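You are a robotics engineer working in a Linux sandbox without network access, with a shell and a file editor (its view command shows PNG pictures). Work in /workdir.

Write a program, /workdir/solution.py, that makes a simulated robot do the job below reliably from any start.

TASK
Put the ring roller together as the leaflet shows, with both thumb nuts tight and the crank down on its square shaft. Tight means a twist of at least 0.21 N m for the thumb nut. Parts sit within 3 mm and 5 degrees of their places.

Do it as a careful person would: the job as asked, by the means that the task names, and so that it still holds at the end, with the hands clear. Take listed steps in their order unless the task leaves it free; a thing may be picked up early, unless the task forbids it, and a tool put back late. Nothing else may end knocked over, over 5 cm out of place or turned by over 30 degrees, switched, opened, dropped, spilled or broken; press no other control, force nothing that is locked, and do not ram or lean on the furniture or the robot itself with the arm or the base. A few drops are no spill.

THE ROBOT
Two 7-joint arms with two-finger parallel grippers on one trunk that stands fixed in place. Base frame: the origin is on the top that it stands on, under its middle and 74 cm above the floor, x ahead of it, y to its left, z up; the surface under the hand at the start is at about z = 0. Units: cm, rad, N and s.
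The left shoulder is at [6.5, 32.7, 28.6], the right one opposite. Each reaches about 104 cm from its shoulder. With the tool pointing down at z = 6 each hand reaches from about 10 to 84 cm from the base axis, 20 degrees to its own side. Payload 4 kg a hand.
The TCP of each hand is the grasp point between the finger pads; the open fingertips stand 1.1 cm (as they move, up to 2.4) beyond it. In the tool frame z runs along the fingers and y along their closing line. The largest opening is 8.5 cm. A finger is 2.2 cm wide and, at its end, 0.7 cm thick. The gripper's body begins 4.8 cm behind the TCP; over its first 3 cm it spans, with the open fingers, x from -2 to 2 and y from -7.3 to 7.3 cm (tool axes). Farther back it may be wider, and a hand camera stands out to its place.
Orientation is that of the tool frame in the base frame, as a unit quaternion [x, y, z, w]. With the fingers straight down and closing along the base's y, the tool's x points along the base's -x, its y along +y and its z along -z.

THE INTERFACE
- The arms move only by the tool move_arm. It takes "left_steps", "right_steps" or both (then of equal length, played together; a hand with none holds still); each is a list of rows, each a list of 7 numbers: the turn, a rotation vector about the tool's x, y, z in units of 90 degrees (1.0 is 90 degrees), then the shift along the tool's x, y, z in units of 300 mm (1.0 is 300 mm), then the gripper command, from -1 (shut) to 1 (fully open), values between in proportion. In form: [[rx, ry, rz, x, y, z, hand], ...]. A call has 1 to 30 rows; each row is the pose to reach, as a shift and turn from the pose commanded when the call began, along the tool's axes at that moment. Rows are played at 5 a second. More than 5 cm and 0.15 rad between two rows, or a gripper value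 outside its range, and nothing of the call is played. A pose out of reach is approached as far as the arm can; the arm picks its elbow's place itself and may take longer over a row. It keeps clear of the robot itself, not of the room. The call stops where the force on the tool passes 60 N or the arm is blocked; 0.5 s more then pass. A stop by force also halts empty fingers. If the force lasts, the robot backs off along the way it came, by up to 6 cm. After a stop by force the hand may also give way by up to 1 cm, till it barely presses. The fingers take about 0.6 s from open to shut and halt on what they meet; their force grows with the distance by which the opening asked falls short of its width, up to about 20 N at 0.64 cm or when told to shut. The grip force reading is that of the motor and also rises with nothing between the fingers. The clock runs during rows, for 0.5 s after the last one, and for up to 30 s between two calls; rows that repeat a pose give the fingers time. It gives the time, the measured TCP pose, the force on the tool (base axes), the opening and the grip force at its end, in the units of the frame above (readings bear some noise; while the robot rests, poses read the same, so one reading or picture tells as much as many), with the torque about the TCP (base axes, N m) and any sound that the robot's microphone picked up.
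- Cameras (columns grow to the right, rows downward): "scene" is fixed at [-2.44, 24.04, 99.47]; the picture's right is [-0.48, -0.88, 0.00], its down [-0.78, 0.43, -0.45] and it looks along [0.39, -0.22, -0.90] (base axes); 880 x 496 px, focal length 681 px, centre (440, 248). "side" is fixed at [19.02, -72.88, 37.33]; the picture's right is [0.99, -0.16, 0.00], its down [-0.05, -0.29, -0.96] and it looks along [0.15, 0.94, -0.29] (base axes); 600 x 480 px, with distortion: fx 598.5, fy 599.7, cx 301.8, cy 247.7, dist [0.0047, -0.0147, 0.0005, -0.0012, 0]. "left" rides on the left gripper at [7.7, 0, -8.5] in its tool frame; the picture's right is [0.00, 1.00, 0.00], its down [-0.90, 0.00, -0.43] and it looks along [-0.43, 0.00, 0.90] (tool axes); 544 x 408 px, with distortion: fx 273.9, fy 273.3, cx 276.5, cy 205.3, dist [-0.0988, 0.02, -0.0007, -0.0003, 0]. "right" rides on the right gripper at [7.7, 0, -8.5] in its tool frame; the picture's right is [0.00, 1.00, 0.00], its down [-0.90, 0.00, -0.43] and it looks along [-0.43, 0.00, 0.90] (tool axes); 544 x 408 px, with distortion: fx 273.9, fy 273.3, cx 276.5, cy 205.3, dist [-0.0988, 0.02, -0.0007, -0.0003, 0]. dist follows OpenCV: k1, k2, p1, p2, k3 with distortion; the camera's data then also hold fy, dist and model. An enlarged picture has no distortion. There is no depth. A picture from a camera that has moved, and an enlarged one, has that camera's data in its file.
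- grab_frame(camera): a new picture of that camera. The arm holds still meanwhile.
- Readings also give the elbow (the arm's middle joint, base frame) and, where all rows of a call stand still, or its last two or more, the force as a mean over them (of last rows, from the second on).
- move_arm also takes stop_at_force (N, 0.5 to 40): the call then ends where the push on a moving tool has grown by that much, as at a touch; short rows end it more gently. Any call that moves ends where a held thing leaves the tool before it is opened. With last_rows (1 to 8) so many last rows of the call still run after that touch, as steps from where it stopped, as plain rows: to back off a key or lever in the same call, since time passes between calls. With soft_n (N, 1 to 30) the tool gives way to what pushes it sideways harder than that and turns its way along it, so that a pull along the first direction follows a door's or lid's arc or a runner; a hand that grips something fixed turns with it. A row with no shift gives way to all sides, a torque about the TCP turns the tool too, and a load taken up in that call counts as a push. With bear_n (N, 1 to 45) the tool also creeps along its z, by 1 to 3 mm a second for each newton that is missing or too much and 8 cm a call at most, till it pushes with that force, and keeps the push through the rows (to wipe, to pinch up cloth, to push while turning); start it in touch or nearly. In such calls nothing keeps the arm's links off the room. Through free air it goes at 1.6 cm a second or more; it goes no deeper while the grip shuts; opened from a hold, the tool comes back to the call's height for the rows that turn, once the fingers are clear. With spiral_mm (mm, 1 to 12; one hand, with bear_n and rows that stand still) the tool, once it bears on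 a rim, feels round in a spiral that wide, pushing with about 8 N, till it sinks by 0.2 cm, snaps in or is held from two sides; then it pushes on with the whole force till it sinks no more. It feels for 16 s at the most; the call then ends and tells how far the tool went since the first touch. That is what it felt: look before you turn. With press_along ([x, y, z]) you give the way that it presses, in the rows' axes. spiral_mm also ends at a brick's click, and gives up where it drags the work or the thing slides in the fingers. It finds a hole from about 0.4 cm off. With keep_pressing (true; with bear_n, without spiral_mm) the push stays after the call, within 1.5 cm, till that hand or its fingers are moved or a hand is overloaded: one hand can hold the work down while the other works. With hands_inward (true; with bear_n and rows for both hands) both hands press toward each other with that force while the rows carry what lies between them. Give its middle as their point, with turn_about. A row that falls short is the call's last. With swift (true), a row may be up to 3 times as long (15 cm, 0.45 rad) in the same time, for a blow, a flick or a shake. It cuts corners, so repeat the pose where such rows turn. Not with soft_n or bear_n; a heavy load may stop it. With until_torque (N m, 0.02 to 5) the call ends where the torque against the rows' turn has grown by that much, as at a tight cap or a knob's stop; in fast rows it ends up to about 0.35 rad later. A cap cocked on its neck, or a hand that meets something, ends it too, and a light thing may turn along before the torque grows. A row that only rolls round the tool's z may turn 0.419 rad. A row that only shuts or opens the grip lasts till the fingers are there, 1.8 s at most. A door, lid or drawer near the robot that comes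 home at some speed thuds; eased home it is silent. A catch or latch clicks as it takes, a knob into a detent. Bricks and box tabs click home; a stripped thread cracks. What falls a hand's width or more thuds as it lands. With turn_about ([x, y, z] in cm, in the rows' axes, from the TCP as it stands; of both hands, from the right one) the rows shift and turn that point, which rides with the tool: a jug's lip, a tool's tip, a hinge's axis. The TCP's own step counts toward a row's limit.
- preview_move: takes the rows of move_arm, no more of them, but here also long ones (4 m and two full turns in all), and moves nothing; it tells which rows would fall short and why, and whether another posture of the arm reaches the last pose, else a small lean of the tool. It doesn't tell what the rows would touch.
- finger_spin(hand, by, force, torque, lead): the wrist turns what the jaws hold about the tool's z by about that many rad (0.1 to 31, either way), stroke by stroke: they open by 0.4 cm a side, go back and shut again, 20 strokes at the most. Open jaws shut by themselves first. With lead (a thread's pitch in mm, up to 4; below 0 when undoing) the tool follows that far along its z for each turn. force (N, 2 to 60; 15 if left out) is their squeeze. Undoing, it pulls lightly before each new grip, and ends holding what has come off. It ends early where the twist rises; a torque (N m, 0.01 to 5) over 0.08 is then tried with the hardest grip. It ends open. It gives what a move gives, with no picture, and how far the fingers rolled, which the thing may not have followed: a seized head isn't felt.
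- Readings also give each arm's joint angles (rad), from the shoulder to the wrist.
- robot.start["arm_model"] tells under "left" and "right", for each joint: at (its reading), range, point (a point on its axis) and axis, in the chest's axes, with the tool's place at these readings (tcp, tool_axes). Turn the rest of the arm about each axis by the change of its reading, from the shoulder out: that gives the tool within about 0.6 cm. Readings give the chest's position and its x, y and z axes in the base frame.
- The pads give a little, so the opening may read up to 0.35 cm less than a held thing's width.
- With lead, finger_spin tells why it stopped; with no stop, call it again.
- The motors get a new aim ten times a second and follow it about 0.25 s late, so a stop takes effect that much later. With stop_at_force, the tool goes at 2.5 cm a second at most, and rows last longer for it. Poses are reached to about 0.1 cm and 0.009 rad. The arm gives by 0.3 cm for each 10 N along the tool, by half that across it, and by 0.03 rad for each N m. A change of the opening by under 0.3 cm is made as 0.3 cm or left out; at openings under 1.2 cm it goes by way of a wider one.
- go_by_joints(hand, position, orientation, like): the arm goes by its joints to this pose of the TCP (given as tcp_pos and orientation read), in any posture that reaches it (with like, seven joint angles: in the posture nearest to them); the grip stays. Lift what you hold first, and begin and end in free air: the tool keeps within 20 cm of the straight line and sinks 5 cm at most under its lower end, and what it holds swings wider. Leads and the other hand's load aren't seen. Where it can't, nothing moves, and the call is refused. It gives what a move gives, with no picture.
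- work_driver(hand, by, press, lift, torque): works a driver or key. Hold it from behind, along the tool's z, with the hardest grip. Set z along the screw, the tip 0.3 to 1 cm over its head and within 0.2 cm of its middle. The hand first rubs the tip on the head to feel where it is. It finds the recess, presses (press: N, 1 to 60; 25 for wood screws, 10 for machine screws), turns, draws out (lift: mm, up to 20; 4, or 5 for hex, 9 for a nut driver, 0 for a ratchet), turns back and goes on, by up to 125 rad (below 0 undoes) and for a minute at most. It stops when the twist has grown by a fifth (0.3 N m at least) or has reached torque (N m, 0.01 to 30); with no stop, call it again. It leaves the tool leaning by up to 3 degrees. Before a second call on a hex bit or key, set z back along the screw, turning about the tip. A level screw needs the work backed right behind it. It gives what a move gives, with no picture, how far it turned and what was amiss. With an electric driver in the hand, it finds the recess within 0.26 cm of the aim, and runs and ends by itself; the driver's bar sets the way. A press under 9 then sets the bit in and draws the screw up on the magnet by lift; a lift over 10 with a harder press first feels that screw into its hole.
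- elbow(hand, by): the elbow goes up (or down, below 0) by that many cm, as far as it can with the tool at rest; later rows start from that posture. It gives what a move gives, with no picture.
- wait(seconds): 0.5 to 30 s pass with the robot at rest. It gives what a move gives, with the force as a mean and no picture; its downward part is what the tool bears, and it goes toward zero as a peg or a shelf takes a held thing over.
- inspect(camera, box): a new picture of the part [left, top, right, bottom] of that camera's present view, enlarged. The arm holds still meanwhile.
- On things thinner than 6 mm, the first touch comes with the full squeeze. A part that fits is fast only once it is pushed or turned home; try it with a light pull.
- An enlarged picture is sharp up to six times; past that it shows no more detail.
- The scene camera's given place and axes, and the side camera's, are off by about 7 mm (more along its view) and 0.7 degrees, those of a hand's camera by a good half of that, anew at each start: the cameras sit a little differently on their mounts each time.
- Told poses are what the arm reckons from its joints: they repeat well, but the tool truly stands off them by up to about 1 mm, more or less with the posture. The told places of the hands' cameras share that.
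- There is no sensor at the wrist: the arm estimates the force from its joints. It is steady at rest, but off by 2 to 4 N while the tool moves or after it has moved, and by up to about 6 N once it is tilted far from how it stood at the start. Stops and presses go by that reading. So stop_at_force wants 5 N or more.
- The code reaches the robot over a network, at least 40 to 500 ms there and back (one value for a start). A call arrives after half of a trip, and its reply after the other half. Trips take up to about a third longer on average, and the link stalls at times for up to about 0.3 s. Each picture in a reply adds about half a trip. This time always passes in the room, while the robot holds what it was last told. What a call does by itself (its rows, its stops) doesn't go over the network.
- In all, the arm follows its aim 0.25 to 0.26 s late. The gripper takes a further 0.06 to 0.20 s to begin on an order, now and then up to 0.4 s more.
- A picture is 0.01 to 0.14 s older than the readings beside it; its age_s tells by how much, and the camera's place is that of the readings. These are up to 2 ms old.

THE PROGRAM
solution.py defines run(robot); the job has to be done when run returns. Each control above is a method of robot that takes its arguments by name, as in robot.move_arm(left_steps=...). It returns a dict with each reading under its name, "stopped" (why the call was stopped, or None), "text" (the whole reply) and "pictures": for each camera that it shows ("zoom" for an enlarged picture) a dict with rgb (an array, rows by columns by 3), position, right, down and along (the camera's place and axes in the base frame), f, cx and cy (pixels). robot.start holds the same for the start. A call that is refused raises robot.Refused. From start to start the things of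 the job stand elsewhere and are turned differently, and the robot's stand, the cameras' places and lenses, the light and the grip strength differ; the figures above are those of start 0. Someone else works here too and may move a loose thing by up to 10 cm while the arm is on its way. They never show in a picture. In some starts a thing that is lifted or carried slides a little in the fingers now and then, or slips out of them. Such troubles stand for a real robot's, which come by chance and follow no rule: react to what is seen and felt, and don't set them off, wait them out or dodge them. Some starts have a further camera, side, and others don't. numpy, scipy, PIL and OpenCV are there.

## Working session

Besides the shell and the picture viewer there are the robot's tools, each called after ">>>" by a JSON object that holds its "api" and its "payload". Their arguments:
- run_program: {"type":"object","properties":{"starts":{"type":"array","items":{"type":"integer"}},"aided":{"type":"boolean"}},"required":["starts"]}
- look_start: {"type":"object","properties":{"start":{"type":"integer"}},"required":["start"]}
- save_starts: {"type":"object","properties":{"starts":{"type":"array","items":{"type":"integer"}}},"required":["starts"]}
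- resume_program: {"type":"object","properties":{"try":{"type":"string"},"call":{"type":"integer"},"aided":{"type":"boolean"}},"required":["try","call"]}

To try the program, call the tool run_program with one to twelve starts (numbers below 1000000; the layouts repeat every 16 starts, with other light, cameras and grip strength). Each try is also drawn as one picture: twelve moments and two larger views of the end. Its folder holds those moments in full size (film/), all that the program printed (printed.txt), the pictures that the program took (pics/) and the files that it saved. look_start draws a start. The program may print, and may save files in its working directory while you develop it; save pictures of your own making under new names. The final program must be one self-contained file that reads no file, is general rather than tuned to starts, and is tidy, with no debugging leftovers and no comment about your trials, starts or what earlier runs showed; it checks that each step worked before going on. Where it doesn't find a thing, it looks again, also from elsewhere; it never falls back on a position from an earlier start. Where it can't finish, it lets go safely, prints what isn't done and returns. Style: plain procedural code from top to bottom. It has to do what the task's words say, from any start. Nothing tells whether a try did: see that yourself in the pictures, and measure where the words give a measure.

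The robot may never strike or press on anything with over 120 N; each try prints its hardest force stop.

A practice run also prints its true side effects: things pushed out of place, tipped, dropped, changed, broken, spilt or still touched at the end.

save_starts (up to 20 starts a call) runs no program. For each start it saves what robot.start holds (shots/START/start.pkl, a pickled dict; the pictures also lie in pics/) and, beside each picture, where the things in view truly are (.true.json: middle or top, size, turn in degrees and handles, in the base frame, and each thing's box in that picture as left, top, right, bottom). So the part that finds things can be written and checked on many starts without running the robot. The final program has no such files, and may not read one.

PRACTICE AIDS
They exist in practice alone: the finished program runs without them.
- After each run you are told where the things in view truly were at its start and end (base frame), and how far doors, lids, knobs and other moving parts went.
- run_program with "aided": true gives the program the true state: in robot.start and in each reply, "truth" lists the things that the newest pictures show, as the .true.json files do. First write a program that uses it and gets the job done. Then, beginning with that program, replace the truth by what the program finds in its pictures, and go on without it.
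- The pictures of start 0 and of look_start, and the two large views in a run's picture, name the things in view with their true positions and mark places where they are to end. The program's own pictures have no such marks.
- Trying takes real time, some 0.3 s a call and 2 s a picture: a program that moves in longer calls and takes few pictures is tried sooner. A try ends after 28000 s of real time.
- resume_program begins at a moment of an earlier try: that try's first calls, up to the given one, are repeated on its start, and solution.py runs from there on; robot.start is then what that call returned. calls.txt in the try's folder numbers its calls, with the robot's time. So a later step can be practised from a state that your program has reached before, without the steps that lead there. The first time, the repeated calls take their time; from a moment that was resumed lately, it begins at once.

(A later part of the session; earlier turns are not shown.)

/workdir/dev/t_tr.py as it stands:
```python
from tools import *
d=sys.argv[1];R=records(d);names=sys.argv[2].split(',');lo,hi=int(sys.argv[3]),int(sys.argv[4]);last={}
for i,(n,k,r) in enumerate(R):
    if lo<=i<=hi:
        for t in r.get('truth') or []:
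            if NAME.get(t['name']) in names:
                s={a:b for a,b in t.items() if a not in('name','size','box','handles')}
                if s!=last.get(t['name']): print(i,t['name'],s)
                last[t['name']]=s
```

```bash
cd /workdir && dev/lg 015_start79 'STEP 5' 'STEP 6' 210 | grep -v -e plate_shift -e close_on | head -70; cd dev; python t_tr.py 015_start79 crank,bridge 100 156
```

```text
[ 187.5] === STEP 5 bridge after call 113
[ 187.5]   <survey> ['bridge[17.08 -4.03  0.49] t0 h-156 q0.65 s0.89']
[ 187.5]   <best_plan> crank right c2.6 open3.8 w1.8 g[3.69 0.   3.97] tilt 10/1 goal[ 8.3  14.    0.34] t14 h0
[ 187.5]   <best_plan> crank right c2.6 open3.8 w1.8 g[3.69 0.   3.97] tilt 10/1 goal[ 8.3  14.    0.34] t14 h0
[ 191.8] #114 mv right 10  p [19.68, -0.36, 11.36] w 3.76 F [-0.2, -1.2, -0.8] Mz -0.11 q [ 0.5  0.9 -1.4  2.1  1.1  1.3  0.5]  
[ 191.8]   <pick> False
[ 191.8]   <set_aside> True
[ 191.8]   <survey> ['bridge[17.11 -3.96  0.48] t0 h-156 q0.71 s1.00']
[ 191.8]   <best_plan> bridge left c2.7 open5.2 w3.2 g[ 3.   -0.    2.48] tilt 0/0 goal[28.21 16.15  5.5 ] t0 h0
[ 191.8]   <best_plan> bridge left c2.7 open5.2 w3.2 g[ 3.   -0.    2.48] tilt 0/0 goal[28.21 16.15  5.5 ] t0 h0
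[ 205.0] #117 mv right 22  p [30.3, -55.23, 25.31] w 3.76 F [0.9, -0.8, -0.9] Mz -0.14 q [-1.8  0.6 -1.6  1.9  0.7  1.3  0.1]  
[ 207.6] #118 mv right 10  p [20.14, -64.02, 32.55] w 3.76 F [-1.0, 0.0, -0.6] Mz -0.21 q [-2.2  0.4 -1.5  1.7  0.4  1.4 -0.5]  
[ 212.1] #119 go_by_joints right 0 {'hand': 'right', 'position': [20.0132, -64.0076, 32.5], 'like': [-1.14660191889113, 0.08037619542619412, 0.0, 1.7170415664929806, 1.5254318169604757e-18, 1.3441748916706187, 
[ 217.1] #120 mv left 22  p [23.76, 6.67, 15.57] w 5.21 F [-1.6, -1.5, -0.2] Mz -0.02 q [ 0.7  0.3 -0.3  2.1  0.1  0.8  0.5]  
[ 220.0] #121 mv left 8  p [17.58, -3.84, 9.54] w 5.21 F [-1.2, -2.0, 1.1] Mz -0.03 q [ 0.9  0.6 -0.5  2.   0.4  0.7  1. ]  
[ 220.0]   <search> ['crank[22.5  -0.71  3.43] t19 h-12 q0.70 s0.87']
[ 220.0]   <best_plan> None
[ 220.0]   <pick> False
[ 220.0]   <survey> ['bridge[17.19 -3.79  0.49] t0 h-156 q0.67 s0.91']
[ 220.0]   <best_plan> crank right c3.0 open3.8 w1.8 g[3.69 0.   3.97] tilt 4/1 goal[ 8.3  14.    0.34] t14 h0
[ 220.0]   <best_plan> crank right c3.0 open3.8 w1.8 g[3.69 0.   3.97] tilt 4/1 goal[ 8.3  14.    0.34] t14 h0
[ 230.0] #123 mv left 22  p [31.21, 52.49, 25.3] w 5.21 F [-0.6, -1.3, 1.1] Mz 0.09 q [-0.3  0.1  0.4  2.  -0.   1.1  0.8]  
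[ 232.4] #124 mv left 9  p [19.95, 63.96, 32.53] w 5.21 F [-1.0, -1.2, 0.8] Mz -0.1 q [-0.5  0.1  0.7  1.7 -0.1  1.3  0.1]  
[ 237.4] #125 mv right 22  p [29.88, -11.6, 17.22] w 3.76 F [1.3, -1.6, -0.5] Mz -0.09 q [-0.   0.3 -0.9  2.1  0.3  0.8  0.8]  
[ 239.9] #126 mv right 9  p [21.95, -0.49, 10.84] w 3.76 F [0.2, -1.2, 0.2] Mz -0.05 q [ 0.4  0.7 -1.   2.   0.7  0.8  1.2]  
[ 239.9]   <best_plan> crank right c2.0 open3.8 w1.8 g[3.69 0.   3.97] tilt 5/1 goal[ 8.3  14.    0.34] t14 h0
[ 247.4] #128 mv right 2 {'saf': 12} p [21.23, -0.68, 4.01] w 3.76 F [1.0, -0.2, 0.4] Mz 0.12 q [ 0.5  0.8 -0.8  2.1  0.8  0.7  1.1]  
[ 248.6] #129 mv right 1  p [21.34, -0.72, 4.1] w 1.82 F [0.6, -1.0, -0.3] Mz 0.02 q [ 0.5  0.8 -0.8  2.1  0.8  0.7  1.1]  
[ 248.6]   <pick> True
[ 248.6]   <best_plan> crank right c1.7 open8.5 w1.8 g[3.69 0.   3.97] tilt 6/1 goal[ 8.3  14.    0.34] t14 h0
[ 250.9] #130 mv right 6  p [12.85, 14.12, 6.26] w 1.82 F [-0.7, -0.7, -2.1] Mz -0.05 q [ 0.9  0.9 -0.8  1.7  0.8  0.9  1. ]  
[ 250.9]   <measure_held> True change in tool frame [-0.04  0.71 -0.14 -0.06  0.02  0.14] [0.8  0.83 0.83]
[ 252.1] #132 mv right 1 {'saf': 8} p [12.82, 13.93, 5.44] w 1.82 F [-0.1, -1.4, -3.0] Mz -0.18 q [ 0.9  0.9 -0.8  1.7  0.8  0.9  1. ]  
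[ 253.5] #133 mv right 1 {'saf': 8} p [12.82, 13.95, 3.55] w 1.82 F [-0.3, -0.6, 0.2] Mz 0.04 q [ 1.   0.9 -0.8  1.7  0.9  0.9  1. ]  
[ 254.5] #134 mv right 1  p [12.83, 13.96, 3.43] w 2.84 F [0.3, -1.9, 0.7] Mz 0.05 q [ 1.   0.9 -0.8  1.7  0.9  0.9  1. ]  
[ 255.7] #135 mv right 3  p [12.61, 13.94, 10.54] w 2.84 F [-1.3, -1.8, 0.1] Mz -0.11 q [ 0.9  0.8 -0.9  1.7  0.8  1.   1.1]  
[ 255.7]   <set_down> None
[ 255.7]   <set_aside> True
[ 255.7]   <survey> ['bridge[17.19 -3.79  0.49] t0 h-156 q0.67 s0.91']
[ 255.7]   <best_plan> bridge left c2.8 open5.2 w3.2 g[ 3.   -0.    2.48] tilt 0/0 goal[28.21 16.15  5.5 ] t0 h0
[ 255.7]   <best_plan> bridge left c2.8 open5.2 w3.2 g[ 3.   -0.    2.48] tilt 0/0 goal[28.21 16.15  5.5 ] t0 h0
[ 263.8] #137 mv right 22  p [37.89, -37.21, 24.33] w 2.84 F [-1.1, -1.1, 0.4] Mz -0.04 q [-0.3  0.1 -0.2  2.   0.   1.1  0.6]  
[ 267.0] #138 mv right 13  p [20.05, -64.03, 32.53] w 2.84 F [0.4, 0.3, -0.5] Mz -0.01 q [-0.8  0.1  0.4  1.7 -0.   1.3  0. ]  
[ 272.1] #139 mv left 22  p [24.18, 6.69, 15.66] w 5.21 F [0.2, -0.6, 0.6] Mz 0.02 q [ 0.7  0.3 -0.3  2.1  0.1  0.8  0.5]  
[ 275.2] #140 mv left 8  p [17.49, -3.56, 9.56] w 5.21 F [-1.1, -1.5, -0.9] Mz 0.07 q [ 0.9  0.6 -0.5  2.   0.4  0.7  1.1]  
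[ 275.2]   <best_plan> bridge left c1.6 open5.2 w3.2 g[ 3.   -0.    2.48] tilt 0/0 goal[28.21 16.15  5.5 ] t0 h0
[ 280.3] #142 mv left 2 {'saf': 12} p [17.47, -3.71, 2.49] w 5.21 F [-0.7, -0.7, -0.2] Mz -0.11 q [ 1.   0.7 -0.4  2.1  0.5  0.5  0.9]  
[ 281.5] #143 mv left 1  p [17.48, -3.71, 2.5] w 3.2 F [-0.6, -1.2, 1.4] Mz -0.15 q [ 1.   0.7 -0.4  2.1  0.6  0.5  0.9]  
[ 281.5]   <pick> True
[ 286.5] #144 mv left 22  p [31.18, 16.18, 13.88] w 3.2 F [-1.2, -0.2, -3.6] Mz -0.06 q [ 0.7  0.3  0.2  2.2 -0.1  0.7 -0.5]  
[ 286.5]   <measure_held> True change in tool frame [ 0.06  0.01 -0.03  0.02 -0.14 -0.  ] [0.78 0.56 0.79]
[ 288.2] #147 mv left 1 {'saf': 10} p [31.19, 15.95, 12.28] w 3.2 F [-1.2, 0.2, -3.3] Mz 0.02 q [ 0.7  0.3  0.2  2.2 -0.1  0.6 -0.5]  
[ 290.5] #148 mv left 1 {'saf': 10} p [31.18, 16.0, 8.02] w 3.2 F [0.3, -0.6, 0.6] Mz -0.02 q [ 0.7  0.4  0.1  2.3 -0.1  0.5 -0.4]  
[ 291.3] #149 mv left 1  p [31.17, 16.02, 8.02] w 3.2 F [0.4, -1.0, -0.1] Mz 0.03 q [ 0.7  0.4  0.1  2.3 -0.1  0.5 -0.4]  
[ 291.3]   <measure_held> True change in tool frame [ 0.15  0.24  0.    0.   -0.    0.01] [0.72 0.73 0.73]
[ 291.3]   <offset> (array([0.05, 0.04, 0.24]), array([-0.02,  0.04]), 'h -0.2')
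[ 291.3]   <lower_onto_seat> True
[ 292.6] #151 mv left 1  p [31.16, 16.03, 7.88] w 4.16 F [-0.1, -1.1, 0.1] Mz 0.06 q [ 0.7  0.4  0.1  2.3 -0.1  0.5 -0.4]  
[ 293.9] #152 mv left 3  p [31.22, 16.07, 14.9] w 4.16 F [0.0, -2.0, -0.5] Mz -0.05 q [ 0.7  0.2  0.2  2.2 -0.1  0.7 -0.5]  
[ 293.9]   <offset> (array([0.02, 0.02, 1.24]), array([ 0.02, -0.02]), 'h 0.4')
[ 293.9]   <confirm> (True, 'bridge[31.56 16.19  6.  ] t0 h1 q0.84 s0.87')
[ 293.9] === STEP 6 nut after call 154
100 bridge plate {'centre': [17.1, -4.0, 0.5], 'yaw': 114.0, 'tilt': 0, 'foot_top_z': [0.0, 1.0]}
100 crank {'centre': [22.4, -1.0, 3.5], 'yaw': -12.0, 'tilt': 20, 'foot_top_z': [-2.3, 9.3]}
130 crank {'centre': [14.1, 14.1, 5.6], 'yaw': 0.0, 'tilt': 15, 'foot_top_z': [0.3, 11.0]}
131 crank {'centre': [14.1, 14.1, 5.7], 'yaw': 0.0, 'tilt': 15, 'foot_top_z': [0.3, 11.0]}
132 crank {'centre': [14.0, 13.9, 4.8], 'yaw': 0.0, 'tilt': 15, 'foot_top_z': [-0.5, 10.2]}
133 crank {'centre': [14.0, 13.9, 2.9], 'yaw': 0.0, 'tilt': 14, 'foot_top_z': [-2.4, 8.3]}
134 crank {'centre': [14.0, 13.9, 2.9], 'yaw': 0.0, 'tilt': 14, 'foot_top_z': [-2.4, 8.2]}
143 bridge plate {'centre': [17.1, -3.9, 0.5], 'yaw': 114.0, 'tilt': 0, 'foot_top_z': [0.0, 1.0]}
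144 bridge plate {'centre': [31.6, 16.2, 11.9], 'yaw': -90.0, 'tilt': 0, 'foot_top_z': [11.3, 12.4]}
147 bridge plate {'centre': [31.6, 15.9, 10.3], 'yaw': -90.0, 'tilt': 0, 'foot_top_z': [9.8, 10.8]}
148 bridge plate {'centre': [31.5, 16.0, 6.0], 'yaw': -90.0, 'tilt': 0, 'foot_top_z': [5.5, 6.5]}
151 bridge plate {'centre': [31.5, 16.0, 5.9], 'yaw': -90.0, 'tilt': 2, 'foot_top_z': [5.3, 6.6]}
```

```bash
cd /workdir && grep -n -A12 '#114 ' runs/015_start79/log.txt | cut -c1-200; grep '<search>' runs/015_start79/log.txt | head -8 | cut -c1-250; dev/lg 015_start79 'STEP 7' 'STEP 8' 170 | awk 'NR<22 || NR>48' | cut -c1-400; grep -e '#260 ' -e '#261 ' -e '#205 ' runs/015_start79/log.txt | cut -c150-900
```

```text
254:[ 191.8] #114 move_arm right 10  p [19.68, -0.36, 11.36] w 3.76 F [-0.2, -1.2, -0.8] Mz -0.11 q [ 0.5  0.9 -1.4  2.1  1.1  1.3  0.5]  
255-[ 191.8] #115 inspect {'camera': 'right', 'box': [68, 73, 487, 387]}
256-[ 191.8]   <settle> notice crank[22.13 -0.89  4.26] t9 h-12 q0.43 s1.00
257-[ 191.8]   <settle> notice bridge[17.11 -3.96  0.48] t0 h-156 q0.71 s1.00
258-[ 191.8]   <settle> explain drive[ 39.7  -26.55   5.21] t16 h-2 q0.47 s0.34
259-[ 191.8]   <settle> explain roller[ 42.78 -29.26   2.5 ] t90 h61 q0.42 s0.62
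260-[ 191.8]   <settle> explain drive[ 40.17 -25.86   2.49] t90 h-143 q0.42 s0.51
261-[ 191.8]   <settle> explain roller[ 42.48 -29.72   2.82] t83 h28 q0.46 s0.61
262-[ 191.8]   <settle> explain drive[ 43.43 -30.43   2.49] t90 h35 q0.43 s0.67
263-[ 191.8]   <search> cpu 3.2 []
264-[ 191.8] #116 inspect {'camera': 'right', 'box': [0, 0, 544, 408]}
265-[ 191.8]   <settle> explain roller[ 39.21 -26.64   3.53] t71 h31 q0.53 s0.60
266-[ 191.8]   <settle> explain drive[ 41.02 -27.14   2.49] t90 h-144 q0.43 s0.48
[  12.2]   <search> cpu 0.2 ['plate[30.77 17.    3.9 ] t1 h1 q0.76 s1.00']
[  51.0]   <search> cpu 1.6 ['crank[22.05 -0.78  4.4 ] t5 h-12 q0.64 s1.00', 'bridge[17.23 -3.92  0.5 ] t0 h-156 q0.82 s0.89', 'roller_rest[ 27.77 -21.12   1.1 ] t0 h14 q0.79 s0.51']
[  51.0]   <search> cpu 0.2 ['crank_rest[40.62 -7.31  1.79] t0 h-90 q0.60 s1.00']
[  51.0]   <search> cpu 1.1 ['bush[36.07 30.81  1.75] t0 h0 q0.84 s1.00', 'roller[42.89 38.6   1.5 ] t0 h-0 q0.76 s1.00']
[  51.0]   <search> cpu 0.1 ['nut[46.26 12.5   0.75] t0 h-0 q0.81 s1.00']
[  51.0]   <search> cpu 0.1 ['bush[22.12 28.91  1.75] t0 h1 q0.83 s1.00']
[  51.0]   <search> cpu 0.6 []
[  51.0]   <search> cpu 0.8 ['roller[54.92 44.14  1.5 ] t0 h0 q0.74 s1.00']
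[ 431.4] === STEP 7 nut after call 209
[ 431.4]   <survey> ['nut[46.26 12.5   0.75] t0 h-0 q0.81 s1.00', 'nut[28.19 20.65  7.25] t0 h-46 q0.86 s1.00']
[ 431.4]   <best_plan> nut left c1.1 open5.0 w3.0 g[-0.   -0.    2.55] tilt 0/0 goal[28.24 11.65  6.5 ] t0 h0
[ 431.4]   <best_plan> nut left c1.1 open5.0 w3.0 g[-0.   -0.    2.55] tilt 0/0 goal[28.24 11.65  6.5 ] t0 h0
[ 434.8] #210 mv left 7  p [46.28, 12.55, 9.45] w 5.02 F [0.6, -0.2, -0.2] Mz -0.13 q [ 0.2  0.7 -0.5  1.8  0.4  0.8  1.3]  
[ 434.8]   <best_plan> nut left c1.0 open5.0 w3.0 g[-0.   -0.    2.55] tilt 0/0 goal[28.24 11.65  6.5 ] t0 h-15
[ 438.5] #212 mv left 2 {'saf': 12} p [46.17, 12.45, 2.63] w 5.02 F [-0.1, -0.7, 1.2] Mz 0.06 q [ 0.2  0.8 -0.4  1.8  0.5  0.6  1.2]  
[ 440.2] #213 mv left 1  p [46.17, 12.46, 2.64] w 3.04 F [-0.4, -0.3, 0.9] Mz 0.06 q [ 0.2  0.8 -0.4  1.8  0.5  0.6  1.2]  
[ 440.2]   <close_on> True
[ 440.2]   <pick> True
[ 440.2]   <offset> (array([18.04, -6.49,  0.05]), array([18.03,  0.73]), 'h -0.9')
[ 442.1] #214 mv left 6  p [28.28, 11.79, 11.98] w 3.04 F [0.1, -0.4, -0.2] Mz -0.12 q [ 0.3  0.4 -0.6  2.2  0.4  0.7  1.2]  
[ 442.1]   <measure_held> True change in tool frame [-0.07  0.04  0.   -0.    0.06  0.03] [0.86 0.87 0.87]
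[ 442.1]   <plate_shift> [ 0.   -0.   -0.01  0.07  0.06 -0.  ]
[ 443.9] #217 mv left 1 {'saf': 10} p [28.32, 11.56, 10.41] w 3.04 F [-1.7, -0.2, 0.9] Mz 0.03 q [ 0.3  0.4 -0.6  2.2  0.4  0.6  1.1]  
[ 444.6] #218 mv left 1 {'saf': 10} p [28.36, 11.7, 10.01] w 3.04 F [-1.8, -0.3, 4.6] Mz -0.03 q [ 0.3  0.4 -0.6  2.2  0.4  0.6  1.2]  
[ 445.4] #219 mv left 1  p [28.36, 11.7, 10.01] w 3.04 F [-2.0, -0.2, 4.4] Mz -0.03 q [ 0.3  0.4 -0.6  2.2  0.4  0.6  1.2]  
[ 445.4]   <measure_held> True change in tool frame [ 0.03 -0.17  0.    0.13 -0.    0.04] [0.87 0.87 0.87]
[ 445.4]   <offset> (array([0.1 , 0.9 , 0.08]), array([-0.06, -0.08]), 'h -0.2')
[ 445.4]   <lower_onto_seat> True
[ 446.7] #221 mv left 1  p [28.34, 11.7, 9.91] w 3.96 F [-0.9, -0.2, 1.6] Mz -0.03 q [ 0.3  0.4 -0.6  2.2  0.4  0.6  1.2]  
[ 508.1] #249 mv left 10  p [27.96, 11.45, 9.16] w 2.9 F [-8.8, -6.2, 0.7] Mz -0.04 q [-0.1  0.9 -1.4  2.2  1.1  1.   0.7]  
[ 509.5] #250 mv left 1  p [27.97, 11.44, 9.16] w 3.96 F [-0.4, -0.6, 0.7] Mz -0.04 q [-0.1  0.9 -1.4  2.2  1.1  1.   0.7]  
[ 512.8] #251 mv left 10  p [28.3, 11.69, 9.25] w 3.96 F [0.1, 0.1, -0.6] Mz 0.05 q [ 1.7  0.7  1.4  2.3 -1.   0.9 -0.8]  
[ 513.8] #252 mv left 1  p [28.33, 11.74, 9.27] w 3.0 F [0.5, -0.2, 0.0] Mz 0.12 q [ 1.7  0.7  1.4  2.3 -1.   0.9 -0.8]  
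[ 516.9] #253 mv left 10  p [27.96, 11.44, 9.08] w 2.9 F [-8.2, -5.5, 0.7] Mz -0.04 q [-0.1  0.9 -1.4  2.2  1.1  1.   0.7]  
[ 518.3] #254 mv left 1  p [27.97, 11.43, 9.08] w 3.96 F [-0.1, 0.0, 0.9] Mz -0.06 q [-0.1  0.9 -1.4  2.2  1.1  1.   0.7]  
[ 521.5] #255 mv left 10  p [28.33, 11.67, 9.19] w 3.96 F [-1.1, -0.3, 0.7] Mz -0.08 q [ 1.7  0.7  1.3  2.3 -1.   0.9 -0.8]  
[ 522.5] #256 mv left 1  p [28.31, 11.69, 9.19] w 3.0 F [-0.7, -0.6, 1.1] Mz -0.1 q [ 1.7  0.7  1.3  2.3 -1.   0.9 -0.8]  
[ 525.7] #257 mv left 10  p [27.95, 11.45, 8.98] w 2.9 F [-8.8, -5.5, 0.4] Mz -0.01 q [-0.   0.7 -1.1  2.2  0.9  0.8  0.9]  
[ 527.1] #258 mv left 1  p [27.95, 11.43, 8.98] w 3.96 F [-0.8, -1.0, 0.4] Mz -0.02 q [-0.   0.7 -1.1  2.2  0.9  0.8  0.9]  
[ 529.2] #259 mv left 6  p [28.32, 11.68, 9.06] w 3.96 F [-1.0, -0.6, 0.8] Mz -0.06 q [ 1.2  0.4  0.6  2.3 -0.4  0.6 -0.1]  
[ 529.2]   <run_down> True
[ 613.0] #260 finger_spin left 0 {'hand': 'left', 'by': 13, 'lead': 1.5, 'torque': 0.33} p [28.22, 11.58, 8.91] w 4.55 F [-0.5, -0.5, 0.4] Mz -0.07 q [ 0.1  0.6 -1.   2.2
[ 637.0] #261 finger_spin left 0 {'hand': 'left', 'by': 13, 'lead': 1.5, 'torque': 0.33} p [28.17, 11.49, 8.88] w 4.49 F [-0.5, -0.3, -0.1] Mz 0.02 q [ 0.4  0.4 -0.4  2.2
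[ 637.0]   <tighten> True
[ 638.0] #262 mv left 1  p [28.17, 11.49, 8.88] w 5.48 F [-0.7, -0.3, 0.0] Mz 0.02 q [ 0.4  0.4 -0.4  2.2  0.4  0.5  0.6]  
[ 640.0] #263 mv left 3  p [28.16, 11.45, 15.82] w 5.48 F [-0.3, -1.2, 1.1] Mz -0.04 q [ 0.3  0.3 -0.6  2.1  0.2  0.8  0.8]  
[ 640.0]   <plate_shift> [ 0.    0.   -0.01 -0.01  0.1   0.  ]
[ 640.0]   <offset> (array([0.12, 0.12, 0.31]), array([ 0.02, -0.12]), 'h -0.7')
[ 640.0]   <confirm> (True, 'nut[28.24 11.65  7.25] t0 h-15 q0.87 s1.00')
[ 640.0] === STEP 8 crank after call 265
[-0.   0.4 -0.6  2.4  0.5  0.5  1.8] the twist at the wrist rose to the torque asked for fingers rolled: 4.102 | strokes: 5 | stopped: 
 [ 0.1  0.6 -1.   2.2  0.8  0.7  2.2]  fingers rolled: 10.297 | strokes: 10
 [ 0.4  0.4 -0.4  2.2  0.4  0.5  0.6] the twist at the wrist rose to the torque asked for fingers rolled: 1.047 | strokes: 3 | stopped: 
```

```bash
cd /workdir && dev/lg 015_start79 'STEP 8' '' 200 | grep -v -e plate_shift -e close_on | head -64; cd dev; python t_tr.py 015_start79 nut 209 266 | cut -c1-120; python t_tr.py 015_start79 crank 265 300
```

```text
[ 640.0] === STEP 8 crank after call 265
[ 640.0]   <survey> ['crank[14.03 13.99  2.93] t14 h-0 q0.81 s1.00']
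[ 640.0]   <offset> (array([26.38, -0.16, 14.11]), array([23.66, 11.68]), 'h -158.6')
[ 641.9] #266 mv left 4  p [34.54, 17.4, 21.34] w 8.51 F [-0.9, -0.5, 1.1] Mz 0.01 q [ 0.1  0.2 -0.4  2.   0.1  1.   0.7]  
[ 641.9]   <read_square> 158.43820550193445
[ 641.9]   <best_plan> crank right c2.7 open3.8 w1.8 g[3.69 0.   3.97] tilt 1/15 goal[34.61 16.19  6.55] t0 h-111
[ 641.9]   <best_plan> crank right c2.7 open3.8 w1.8 g[3.69 0.   3.97] tilt 1/15 goal[34.61 16.19  6.55] t0 h-111
[ 646.7] #268 mv left 19  p [19.81, 63.96, 32.53] w 8.51 F [-0.7, -0.9, 0.7] Mz -0.05 q [-0.7  0.1  0.5  1.7 -0.   1.3  0.1]  
[ 652.5] #269 mv right 22  p [22.51, -5.84, 19.35] w 3.76 F [0.6, -1.3, -0.2] Mz 0.01 q [ 0.5  0.2 -0.6  2.1  0.2  0.9  0.2]  
[ 655.7] #270 mv right 13  p [12.74, 13.98, 10.39] w 3.76 F [-1.1, -0.8, -1.1] Mz -0.15 q [ 0.9  0.8 -0.9  1.7  0.7  1.   1.1]  
[ 655.7]   <best_plan> crank right c1.5 open3.8 w1.8 g[3.69 0.   3.97] tilt 1/15 goal[34.61 16.19  6.55] t0 h-111
[ 661.5] #272 mv right 2 {'saf': 12} p [12.9, 14.01, 3.32] w 3.76 F [0.6, -0.3, 0.0] Mz 0.05 q [ 1.   0.9 -0.8  1.7  0.8  0.9  1. ]  
[ 662.7] #273 mv right 1  p [12.97, 14.06, 3.31] w 1.82 F [0.5, -2.3, 0.1] Mz -0.13 q [ 1.   0.9 -0.8  1.7  0.8  0.9  1. ]  
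[ 662.7]   <pick> True
[ 663.8] #274 mv right 16  p [15.81, 13.8, 9.03] w 0.0 F [0.7, -1.0, 0.0] Mz -0.07 q [ 0.9  0.8 -0.8  1.6  0.7  1.   1. ] STOP3 the held thing left the tool; the commanded pose is now the 
[ 664.6] #275 mv right 1  p [15.82, 13.81, 9.04] w 0.0 F [0.9, -1.0, -0.5] Mz -0.04 q [ 0.9  0.8 -0.8  1.6  0.7  1.   1. ]  
[ 665.5] #276 mv right 1  p [15.82, 13.8, 9.03] w 0.99 F [0.6, -0.9, -0.6] Mz -0.03 q [ 0.9  0.8 -0.8  1.6  0.7  1.   1. ]  
[ 667.5] #277 mv right 3  p [15.73, 13.99, 16.02] w 0.99 F [0.8, -1.0, 1.1] Mz -0.21 q [ 0.9  0.7 -0.9  1.6  0.6  1.2  1. ]  
[ 667.5]   <lower_onto_seat> False
[ 667.5]   <offset> (array([ 0.34, -0.08,  0.06]), array([ 0.01, -0.34]), 'h 3.8')
[ 670.4] #280 mv right 5  p [32.26, 11.78, 28.95] w 8.51 F [0.1, -1.3, -0.4] Mz -0.03 q [ 0.6  0.7 -0.8  1.2  0.5  1.5  1.2]  
[ 670.4]   <offset> (array([ 0.21, -0.16,  0.98]), array([-0.12, -0.17]), 'h 0.7')
[ 670.4]   <confirm> (False, 'crank[32.67 11.54  9.91] t4 h-111 q0.21 s0.95')
[ 677.3] #283 mv right 22  p [29.87, -54.14, 31.71] w 8.51 F [-0.6, -1.4, -1.2] Mz -0.05 q [-0.6  0.   0.1  1.8 -0.   1.3  0.4]  
[ 679.1] #284 mv right 6  p [19.96, -64.01, 32.53] w 8.51 F [0.4, -1.4, -0.1] Mz -0.11 q [-0.8  0.1  0.4  1.7 -0.   1.4  0.1]  
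[ 679.1]   <search> ['crank[13.78 13.75  4.29] t8 h-6 q0.67 s1.00']
[ 679.1]   <survey> ['crank[13.78 13.75  4.29] t8 h-6 q0.67 s1.00']
[ 679.1]   <offset> (array([26.22,  0.57,  7.5 ]), array([23.72, 11.18]), 'h -165.0')
[ 686.8] #287 mv left 22  p [35.05, 17.21, 21.22] w 8.51 F [-1.0, -0.2, 0.1] Mz 0.0 q [ 0.1  0.2 -0.4  2.   0.1  1.   1.2]  
[ 686.8]   <read_square> 158.39263005285824
[ 686.8]   <best_plan> crank right c2.5 open3.8 w1.8 g[4.   0.   4.01] tilt 8/0 goal[34.61 16.19  6.55] t0 h-111
[ 686.8]   <best_plan> crank right c2.5 open3.8 w1.8 g[4.   0.   4.01] tilt 8/0 goal[34.61 16.19  6.55] t0 h-111
[ 692.1] #289 mv left 22  p [20.0, 64.17, 32.25] w 8.51 F [-0.5, -0.5, 0.6] Mz -0.06 q [-0.7  0.1  0.5  1.7 -0.   1.3  0.1]  
[ 697.3] #290 mv right 22  p [22.34, -4.06, 18.78] w 3.8 F [-1.1, -1.5, 0.0] Mz -0.05 q [ 0.4  0.3 -0.7  2.1  0.1  0.8  0.4]  
[ 700.8] #291 mv right 11  p [13.75, 13.62, 11.66] w 3.8 F [0.6, -0.4, -0.6] Mz -0.08 q [ 0.8  0.8 -0.9  1.7  0.6  1.   1.2]  
[ 700.8]   <best_plan> crank right c1.5 open3.8 w1.8 g[3.69 0.   3.97] tilt 1/15 goal[34.61 16.19  6.55] t0 h-111
[ 706.9] #293 mv right 3 {'saf': 12} p [12.91, 13.93, 3.25] w 3.8 F [1.0, -0.2, 1.5] Mz -0.14 q [ 1.   0.9 -0.7  1.7  0.8  0.8  0.9]  
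[ 708.1] #294 mv right 1  p [12.91, 13.91, 3.22] w 1.82 F [0.9, -0.2, 1.6] Mz -0.13 q [ 1.   0.9 -0.7  1.7  0.8  0.8  0.9]  
[ 708.1]   <pick> True
[ 711.9] #295 mv right 16  p [33.21, 12.65, 15.52] w 1.82 F [1.3, 0.1, -3.2] Mz -0.09 q [ 0.9  0.9 -0.3  1.1  0.3  1.5 -0. ]  
[ 711.9]   <measure_held> True change in tool frame [-0.2  -0.03 -0.17 -0.08 -0.08 -0.12] [0.81 0.81 0.81]
[ 713.7] #298 mv right 1 {'saf': 10} p [33.28, 12.75, 13.63] w 1.82 F [1.5, -2.2, -2.6] Mz -0.17 q [ 0.9  0.9 -0.3  1.1  0.3  1.5 -0. ]  
[ 715.7] #299 mv right 1 {'saf': 10} p [33.32, 12.7, 10.48] w 1.82 F [-0.3, -2.9, 0.5] Mz 0.01 q [ 0.9  0.9 -0.3  1.1  0.3  1.4 -0. ]  
[ 716.7] #300 mv right 1  p [33.32, 12.7, 10.48] w 1.82 F [-0.2, -3.3, 1.3] Mz 0.01 q [ 0.9  0.9 -0.3  1.1  0.3  1.4 -0. ]  
[ 716.7]   <measure_held> True change in tool frame [-0.16  0.5  -0.05 -0.01  0.01 -0.03] [0.76 0.76 0.76]
[ 716.7]   <offset> (array([0.09, 0.17, 0.92]), array([-0.03,  0.08]), 'h -0.1')
[ 716.7]   <lower_onto_seat> True
[ 718.4] #302 mv right 1  p [33.32, 12.71, 10.49] w 2.84 F [-0.1, -0.3, -0.4] Mz -0.05 q [ 0.9  0.9 -0.3  1.1  0.3  1.4 -0. ]  
[ 719.5] #303 mv right 3  p [33.97, 14.37, 17.1] w 2.84 F [0.0, -1.1, -0.7] Mz -0.07 q [ 0.9  0.9 -0.3  0.9  0.3  1.6 -0. ]  
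[ 719.5]   <offset> (array([0.08, 0.17, 0.6 ]), array([0.06, 0.05]), 'h 0.1')
[ 719.5]   <confirm> (True, 'crank[32.84 11.62 10.45] t0 h-111 q0.83 s1.00')
[ 719.5]   <best_plan> crank right c0.5 open3.8 w1.8 g[4.   0.   4.01] tilt 0/0 goal[34.61 16.19  6.55] t0 h-90
[ 721.0] #306 mv right 2  p [33.14, 12.55, 17.62] w 3.73 F [0.1, -0.5, 0.2] Mz -0.07 q [ 0.7  0.7 -0.5  1.4  0.4  1.2 -0.1]  
[ 724.4] #307 mv right 2 {'saf': 12} p [33.16, 12.4, 10.48] w 3.73 F [-0.5, 0.0, -0.6] Mz -0.04 q [ 0.7  0.8 -0.5  1.5  0.4  1.  -0.1]  
[ 726.4] #308 mv right 1  p [33.19, 12.42, 10.52] w 1.82 F [-0.9, -2.1, 0.8] Mz -0.13 q [ 0.7  0.8 -0.5  1.5  0.4  1.  -0.1]  
[ 727.5] #309 mv right 3 {'saf': 15} p [34.56, 12.22, 10.54] w 1.82 F [-1.5, -3.0, -1.4] Mz -0.14 q [ 0.7  0.8 -0.6  1.5  0.5  1.   0.2]  
[ 728.5] #310 mv right 1  p [34.56, 12.24, 10.53] w 2.84 F [-0.1, -1.0, -2.2] Mz -0.06 q [ 0.7  0.8 -0.6  1.5  0.5  1.   0.2]  
[ 729.7] #311 mv right 3  p [34.56, 12.24, 17.6] w 2.84 F [-0.1, -0.3, -1.6] Mz -0.14 q [ 0.7  0.7 -0.6  1.4  0.4  1.2  0.2]  
[ 729.7]   <offset> (array([0.05, 0.21, 0.66]), array([ 0.04, -0.04]), 'h 0.1')
[ 729.7]   <confirm> (True, 'crank[34.65 11.29 10.45] t0 h-90 q0.85 s1.00')
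[ 729.7]   <best_plan> crank right c0.3 open3.8 w1.8 g[4.   0.   4.01] tilt 0/0 goal[34.61 16.19  6.55] t0 h-90
[ 729.7]   <turn_crank> True
[ 729.7]   <set_down> None
[ 735.2] #314 mv right 22  p [21.19, -61.26, 31.7] w 2.84 F [0.3, -1.1, 0.2] Mz -0.26 q [-0.7  0.   0.4  1.8 -0.   1.3  0.1]  
209 thumb nut {'centre': [28.2, 20.5, 7.2], 'yaw': 122.0, 'tilt': 0, 'foot_top_z': [6.5, 8.0]}
209 thumb nut {'centre': [46.2, 12.3, 0.8], 'yaw': 60.0, 'tilt': 0, 'foot_top_z': [0.0, 1.5]}
210 thumb nut {'centre': [28.2, 20.5, 7.2], 'yaw': 122.0, 'tilt': 0, 'foot_top_z': [6.5, 8.0]}
210 thumb nut {'centre': [46.2, 12.3, 0.8], 'yaw': 60.0, 'tilt': 0, 'foot_top_z': [0.0, 1.5]}
211 thumb nut {'centre': [28.2, 20.5, 7.2], 'yaw': 122.0, 'tilt': 0, 'foot_top_z': [6.5, 8.0]}
211 thumb nut {'centre': [46.2, 12.3, 0.8], 'yaw': 60.0, 'tilt': 0, 'foot_top_z': [0.0, 1.5]}
212 thumb nut {'centre': [28.2, 20.5, 7.2], 'yaw': 122.0, 'tilt': 0, 'foot_top_z': [6.5, 8.0]}
212 thumb nut {'centre': [46.2, 12.3, 0.8], 'yaw': 60.0, 'tilt': 0, 'foot_top_z': [0.0, 1.5]}
213 thumb nut {'centre': [28.2, 20.5, 7.2], 'yaw': 122.0, 'tilt': 0, 'foot_top_z': [6.5, 8.0]}
213 thumb nut {'centre': [46.1, 12.3, 0.8], 'yaw': 60.0, 'tilt': 1, 'foot_top_z': [0.0, 1.5]}
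214 thumb nut {'centre': [28.2, 20.5, 7.2], 'yaw': 122.0, 'tilt': 0, 'foot_top_z': [6.5, 8.0]}
214 thumb nut {'centre': [28.2, 11.7, 10.1], 'yaw': 45.0, 'tilt': 0, 'foot_top_z': [9.3, 10.9]}
215 thumb nut {'centre': [28.2, 20.5, 7.2], 'yaw': 122.0, 'tilt': 0, 'foot_top_z': [6.5, 8.0]}
215 thumb nut {'centre': [28.2, 11.7, 10.1], 'yaw': 45.0, 'tilt': 0, 'foot_top_z': [9.3, 10.9]}
216 thumb nut {'centre': [28.2, 20.5, 7.2], 'yaw': 122.0, 'tilt': 0, 'foot_top_z': [6.5, 8.0]}
216 thumb nut {'centre': [28.2, 11.7, 10.1], 'yaw': 45.0, 'tilt': 0, 'foot_top_z': [9.3, 10.8]}
217 thumb nut {'centre': [28.2, 20.5, 7.2], 'yaw': 122.0, 'tilt': 0, 'foot_top_z': [6.5, 8.0]}
217 thumb nut {'centre': [28.3, 11.5, 8.5], 'yaw': 46.0, 'tilt': 0, 'foot_top_z': [7.8, 9.3]}
218 thumb nut {'centre': [28.2, 20.5, 7.2], 'yaw': 122.0, 'tilt': 0, 'foot_top_z': [6.5, 8.0]}
218 thumb nut {'centre': [28.2, 11.5, 8.1], 'yaw': 47.0, 'tilt': 0, 'foot_top_z': [7.4, 8.9]}
219 thumb nut {'centre': [28.2, 20.5, 7.2], 'yaw': 122.0, 'tilt': 0, 'foot_top_z': [6.5, 8.0]}
219 thumb nut {'centre': [28.2, 11.5, 8.1], 'yaw': 47.0, 'tilt': 0, 'foot_top_z': [7.4, 8.9]}
220 thumb nut {'centre': [28.2, 20.5, 7.2], 'yaw': 122.0, 'tilt': 0, 'foot_top_z': [6.5, 8.0]}
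220 thumb nut {'centre': [28.2, 11.5, 8.1], 'yaw': 47.0, 'tilt': 0, 'foot_top_z': [7.4, 8.9]}
221 thumb nut {'centre': [28.2, 20.5, 7.2], 'yaw': 122.0, 'tilt': 0, 'foot_top_z': [6.5, 8.0]}
221 thumb nut {'centre': [28.2, 11.5, 8.1], 'yaw': 47.0, 'tilt': 0, 'foot_top_z': [7.4, 8.9]}
222 thumb nut {'centre': [28.2, 20.5, 7.2], 'yaw': 122.0, 'tilt': 0, 'foot_top_z': [6.5, 8.0]}
222 thumb nut {'centre': [28.2, 11.5, 8.1], 'yaw': 47.0, 'tilt': 0, 'foot_top_z': [7.4, 8.9]}
223 thumb nut {'centre': [28.2, 20.5, 7.2], 'yaw': 122.0, 'tilt': 0, 'foot_top_z': [6.5, 8.0]}
223 thumb nut {'centre': [28.2, 11.5, 8.1], 'yaw': 47.0, 'tilt': 0, 'foot_top_z': [7.4, 8.9]}
224 thumb nut {'centre': [28.2, 20.5, 7.2], 'yaw': 122.0, 'tilt': 0, 'foot_top_z': [6.5, 8.0]}
224 thumb nut {'centre': [28.2, 11.5, 8.1], 'yaw': 47.0, 'tilt': 0, 'foot_top_z': [7.4, 8.9]}
225 thumb nut {'centre': [28.2, 20.5, 7.2], 'yaw': 122.0, 'tilt': 0, 'foot_top_z': [6.5, 8.0]}
225 thumb nut {'centre': [28.2, 11.5, 8.0], 'yaw': -168.0, 'tilt': 0, 'foot_top_z': [7.3, 8.8]}
226 thumb nut {'centre': [28.2, 20.5, 7.2], 'yaw': 122.0, 'tilt': 0, 'foot_top_z': [6.5, 8.0]}
226 thumb nut {'centre': [28.2, 11.5, 8.0], 'yaw': -168.0, 'tilt': 0, 'foot_top_z': [7.3, 8.8]}
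227 thumb nut {'centre': [28.2, 20.5, 7.2], 'yaw': 122.0, 'tilt': 0, 'foot_top_z': [6.5, 8.0]}
227 thumb nut {'centre': [28.2, 11.5, 8.0], 'yaw': -168.0, 'tilt': 0, 'foot_top_z': [7.3, 8.8]}
228 thumb nut {'centre': [28.2, 20.5, 7.2], 'yaw': 122.0, 'tilt': 0, 'foot_top_z': [6.5, 8.0]}
228 thumb nut {'centre': [28.2, 11.5, 8.0], 'yaw': -168.0, 'tilt': 0, 'foot_top_z': [7.3, 8.8]}
229 thumb nut {'centre': [28.2, 20.5, 7.2], 'yaw': 122.0, 'tilt': 0, 'foot_top_z': [6.5, 8.0]}
229 thumb nut {'centre': [28.2, 11.5, 7.9], 'yaw': -18.0, 'tilt': 0, 'foot_top_z': [7.2, 8.7]}
230 thumb nut {'centre': [28.2, 20.5, 7.2], 'yaw': 122.0, 'tilt': 0, 'foot_top_z': [6.5, 8.0]}
230 thumb nut {'centre': [28.2, 11.5, 7.9], 'yaw': -18.0, 'tilt': 0, 'foot_top_z': [7.2, 8.7]}
231 thumb nut {'centre': [28.2, 20.5, 7.2], 'yaw': 122.0, 'tilt': 0, 'foot_top_z': [6.5, 8.0]}
231 thumb nut {'centre': [28.2, 11.5, 7.9], 'yaw': -18.0, 'tilt': 0, 'foot_top_z': [7.2, 8.7]}
232 thumb nut {'centre': [28.2, 20.5, 7.2], 'yaw': 122.0, 'tilt': 0, 'foot_top_z': [6.5, 8.0]}
232 thumb nut {'centre': [28.2, 11.5, 7.9], 'yaw': -18.0, 'tilt': 0, 'foot_top_z': [7.2, 8.7]}
233 thumb nut {'centre': [28.2, 20.5, 7.2], 'yaw': 122.0, 'tilt': 0, 'foot_top_z': [6.5, 8.0]}
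233 thumb nut {'centre': [28.2, 11.5, 7.8], 'yaw': 132.0, 'tilt': 0, 'foot_top_z': [7.1, 8.6]}
234 thumb nut {'centre': [28.2, 20.5, 7.2], 'yaw': 122.0, 'tilt': 0, 'foot_top_z': [6.5, 8.0]}
234 thumb nut {'centre': [28.2, 11.5, 7.8], 'yaw': 132.0, 'tilt': 0, 'foot_top_z': [7.1, 8.6]}
235 thumb nut {'centre': [28.2, 20.5, 7.2], 'yaw': 122.0, 'tilt': 0, 'foot_top_z': [6.5, 8.0]}
235 thumb nut {'centre': [28.2, 11.5, 7.8], 'yaw': 132.0, 'tilt': 0, 'foot_top_z': [7.1, 8.6]}
236 thumb nut {'centre': [28.2, 20.5, 7.2], 'yaw': 122.0, 'tilt': 0, 'foot_top_z': [6.5, 8.0]}
236 thumb nut {'centre': [28.2, 11.5, 7.8], 'yaw': 132.0, 'tilt': 0, 'foot_top_z': [7.1, 8.6]}
237 thumb nut {'centre': [28.2, 20.5, 7.2], 'yaw': 122.0, 'tilt': 0, 'foot_top_z': [6.5, 8.0]}
237 thumb nut {'centre': [28.2, 11.5, 7.8], 'yaw': -77.0, 'tilt': 0, 'foot_top_z': [7.0, 8.5]}
238 thumb nut {'centre': [28.2, 20.5, 7.2], 'yaw': 122.0, 'tilt': 0, 'foot_top_z': [6.5, 8.0]}
238 thumb nut {'centre': [28.2, 11.5, 7.8], 'yaw': -77.0, 'tilt': 0, 'foot_top_z': [7.0, 8.5]}
239 thumb nut {'centre': [28.2, 20.5, 7.2], 'yaw': 122.0, 'tilt': 0, 'foot_top_z': [6.5, 8.0]}
239 thumb nut {'centre': [28.2, 11.5, 7.8], 'yaw': -77.0, 'tilt': 0, 'foot_top_z': [7.0, 8.5]}
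240 thumb nut {'centre': [28.2, 20.5, 7.2], 'yaw': 122.0, 'tilt': 0, 'foot_top_z': [6.5, 8.0]}
240 thumb nut {'centre': [28.2, 11.5, 7.8], 'yaw': -77.0, 'tilt': 0, 'foot_top_z': [7.0, 8.5]}
241 thumb nut {'centre': [28.2, 20.5, 7.2], 'yaw': 122.0, 'tilt': 0, 'foot_top_z': [6.5, 8.0]}
241 thumb nut {'centre': [28.2, 11.5, 7.7], 'yaw': 72.0, 'tilt': 0, 'foot_top_z': [6.9, 8.4]}
242 thumb nut {'centre': [28.2, 20.5, 7.2], 'yaw': 122.0, 'tilt': 0, 'foot_top_z': [6.5, 8.0]}
242 thumb nut {'centre': [28.2, 11.5, 7.7], 'yaw': 72.0, 'tilt': 0, 'foot_top_z': [6.9, 8.4]}
243 thumb nut {'centre': [28.2, 20.5, 7.2], 'yaw': 122.0, 'tilt': 0, 'foot_top_z': [6.5, 8.0]}
243 thumb nut {'centre': [28.2, 11.5, 7.7], 'yaw': 72.0, 'tilt': 0, 'foot_top_z': [6.9, 8.4]}
244 thumb nut {'centre': [28.2, 20.5, 7.2], 'yaw': 122.0, 'tilt': 0, 'foot_top_z': [6.5, 8.0]}
244 thumb nut {'centre': [28.2, 11.5, 7.7], 'yaw': 72.0, 'tilt': 0, 'foot_top_z': [6.9, 8.4]}
245 thumb nut {'centre': [28.2, 20.5, 7.2], 'yaw': 122.0, 'tilt': 0, 'foot_top_z': [6.5, 8.0]}
245 thumb nut {'centre': [28.2, 11.5, 7.6], 'yaw': -138.0, 'tilt': 0, 'foot_top_z': [6.8, 8.3]}
246 thumb nut {'centre': [28.2, 20.5, 7.2], 'yaw': 122.0, 'tilt': 0, 'foot_top_z': [6.5, 8.0]}
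246 thumb nut {'centre': [28.2, 11.5, 7.6], 'yaw': -138.0, 'tilt': 0, 'foot_top_z': [6.8, 8.3]}
247 thumb nut {'centre': [28.2, 20.5, 7.2], 'yaw': 122.0, 'tilt': 0, 'foot_top_z': [6.5, 8.0]}
247 thumb nut {'centre': [28.2, 11.5, 7.6], 'yaw': -138.0, 'tilt': 0, 'foot_top_z': [6.8, 8.3]}
248 thumb nut {'centre': [28.2, 20.5, 7.2], 'yaw': 122.0, 'tilt': 0, 'foot_top_z': [6.5, 8.0]}
248 thumb nut {'centre': [28.2, 11.5, 7.6], 'yaw': -138.0, 'tilt': 0, 'foot_top_z': [6.8, 8.3]}
249 thumb nut {'centre': [28.2, 20.5, 7.2], 'yaw': 122.0, 'tilt': 0, 'foot_top_z': [6.5, 8.0]}
249 thumb nut {'centre': [28.2, 11.5, 7.5], 'yaw': 13.0, 'tilt': 0, 'foot_top_z': [6.7, 8.2]}
250 thumb nut {'centre': [28.2, 20.5, 7.2], 'yaw': 122.0, 'tilt': 0, 'foot_top_z': [6.5, 8.0]}
250 thumb nut {'centre': [28.2, 11.5, 7.5], 'yaw': 13.0, 'tilt': 0, 'foot_top_z': [6.7, 8.2]}
251 thumb nut {'centre': [28.2, 20.5, 7.2], 'yaw': 122.0, 'tilt': 0, 'foot_top_z': [6.5, 8.0]}
251 thumb nut {'centre': [28.2, 11.5, 7.5], 'yaw': 13.0, 'tilt': 0, 'foot_top_z': [6.7, 8.2]}
252 thumb nut {'centre': [28.2, 20.5, 7.2], 'yaw': 122.0, 'tilt': 0, 'foot_top_z': [6.5, 8.0]}
252 thumb nut {'centre': [28.2, 11.5, 7.5], 'yaw': 13.0, 'tilt': 0, 'foot_top_z': [6.7, 8.2]}
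253 thumb nut {'centre': [28.2, 20.5, 7.2], 'yaw': 122.0, 'tilt': 0, 'foot_top_z': [6.5, 8.0]}
253 thumb nut {'centre': [28.2, 11.5, 7.4], 'yaw': 162.0, 'tilt': 0, 'foot_top_z': [6.7, 8.2]}
254 thumb nut {'centre': [28.2, 20.5, 7.2], 'yaw': 122.0, 'tilt': 0, 'foot_top_z': [6.5, 8.0]}
254 thumb nut {'centre': [28.2, 11.5, 7.4], 'yaw': 162.0, 'tilt': 0, 'foot_top_z': [6.7, 8.2]}
255 thumb nut {'centre': [28.2, 20.5, 7.2], 'yaw': 122.0, 'tilt': 0, 'foot_top_z': [6.5, 8.0]}
255 thumb nut {'centre': [28.2, 11.5, 7.4], 'yaw': 162.0, 'tilt': 0, 'foot_top_z': [6.7, 8.2]}
256 thumb nut {'centre': [28.2, 20.5, 7.2], 'yaw': 122.0, 'tilt': 0, 'foot_top_z': [6.5, 8.0]}
256 thumb nut {'centre': [28.2, 11.5, 7.4], 'yaw': 162.0, 'tilt': 0, 'foot_top_z': [6.7, 8.2]}
257 thumb nut {'centre': [28.2, 20.5, 7.2], 'yaw': 122.0, 'tilt': 0, 'foot_top_z': [6.5, 8.0]}
257 thumb nut {'centre': [28.2, 11.5, 7.3], 'yaw': -48.0, 'tilt': 0, 'foot_top_z': [6.6, 8.1]}
258 thumb nut {'centre': [28.2, 20.5, 7.2], 'yaw': 122.0, 'tilt': 0, 'foot_top_z': [6.5, 8.0]}
258 thumb nut {'centre': [28.2, 11.5, 7.3], 'yaw': -48.0, 'tilt': 0, 'foot_top_z': [6.6, 8.1]}
259 thumb nut {'centre': [28.2, 20.5, 7.2], 'yaw': 122.0, 'tilt': 0, 'foot_top_z': [6.5, 8.0]}
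259 thumb nut {'centre': [28.2, 11.5, 7.3], 'yaw': -48.0, 'tilt': 0, 'foot_top_z': [6.6, 8.1]}
260 thumb nut {'centre': [28.2, 20.5, 7.2], 'yaw': 122.0, 'tilt': 0, 'foot_top_z': [6.5, 8.0]}
260 thumb nut {'centre': [28.2, 11.5, 7.2], 'yaw': 126.0, 'tilt': 0, 'foot_top_z': [6.5, 8.0]}
261 thumb nut {'centre': [28.2, 20.5, 7.2], 'yaw': 122.0, 'tilt': 0, 'foot_top_z': [6.5, 8.0]}
261 thumb nut {'centre': [28.2, 11.5, 7.2], 'yaw': 126.0, 'tilt': 0, 'foot_top_z': [6.5, 8.0]}
262 thumb nut {'centre': [28.2, 20.5, 7.2], 'yaw': 122.0, 'tilt': 0, 'foot_top_z': [6.5, 8.0]}
262 thumb nut {'centre': [28.2, 11.5, 7.2], 'yaw': 126.0, 'tilt': 0, 'foot_top_z': [6.5, 8.0]}
263 thumb nut {'centre': [28.2, 20.5, 7.2], 'yaw': 122.0, 'tilt': 0, 'foot_top_z': [6.5, 8.0]}
263 thumb nut {'centre': [28.2, 11.5, 7.2], 'yaw': 126.0, 'tilt': 0, 'foot_top_z': [6.5, 8.0]}
264 thumb nut {'centre': [28.2, 20.5, 7.2], 'yaw': 122.0, 'tilt': 0, 'foot_top_z': [6.5, 8.0]}
264 thumb nut {'centre': [28.2, 11.5, 7.2], 'yaw': 126.0, 'tilt': 0, 'foot_top_z': [6.5, 8.0]}
265 thumb nut {'centre': [28.2, 20.5, 7.2], 'yaw': 122.0, 'tilt': 0, 'foot_top_z': [6.5, 8.0]}
265 thumb nut {'centre': [28.2, 11.5, 7.2], 'yaw': 126.0, 'tilt': 0, 'foot_top_z': [6.5, 8.0]}
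266 thumb nut {'centre': [28.2, 20.5, 7.2], 'yaw': 122.0, 'tilt': 0, 'foot_top_z': [6.5, 8.0]}
266 thumb nut {'centre': [28.2, 11.5, 7.2], 'yaw': 126.0, 'tilt': 0, 'foot_top_z': [6.5, 8.0]}
265 crank {'centre': [14.0, 13.9, 2.9], 'yaw': 0.0, 'tilt': 14, 'foot_top_z': [-2.4, 8.2]}
273 crank {'centre': [14.0, 14.0, 2.9], 'yaw': 0.0, 'tilt': 14, 'foot_top_z': [-2.4, 8.3]}
274 crank {'centre': [14.1, 13.8, 2.9], 'yaw': -6.0, 'tilt': 14, 'foot_top_z': [-2.4, 8.2]}
295 crank {'centre': [32.7, 11.5, 15.6], 'yaw': -111.0, 'tilt': 1, 'foot_top_z': [11.6, 19.5]}
297 crank {'centre': [32.7, 11.5, 15.6], 'yaw': -111.0, 'tilt': 1, 'foot_top_z': [11.7, 19.5]}
298 crank {'centre': [32.8, 11.6, 13.7], 'yaw': -112.0, 'tilt': 0, 'foot_top_z': [9.8, 17.6]}
299 crank {'centre': [32.8, 11.5, 10.5], 'yaw': -112.0, 'tilt': 1, 'foot_top_z': [6.5, 14.5]}
```

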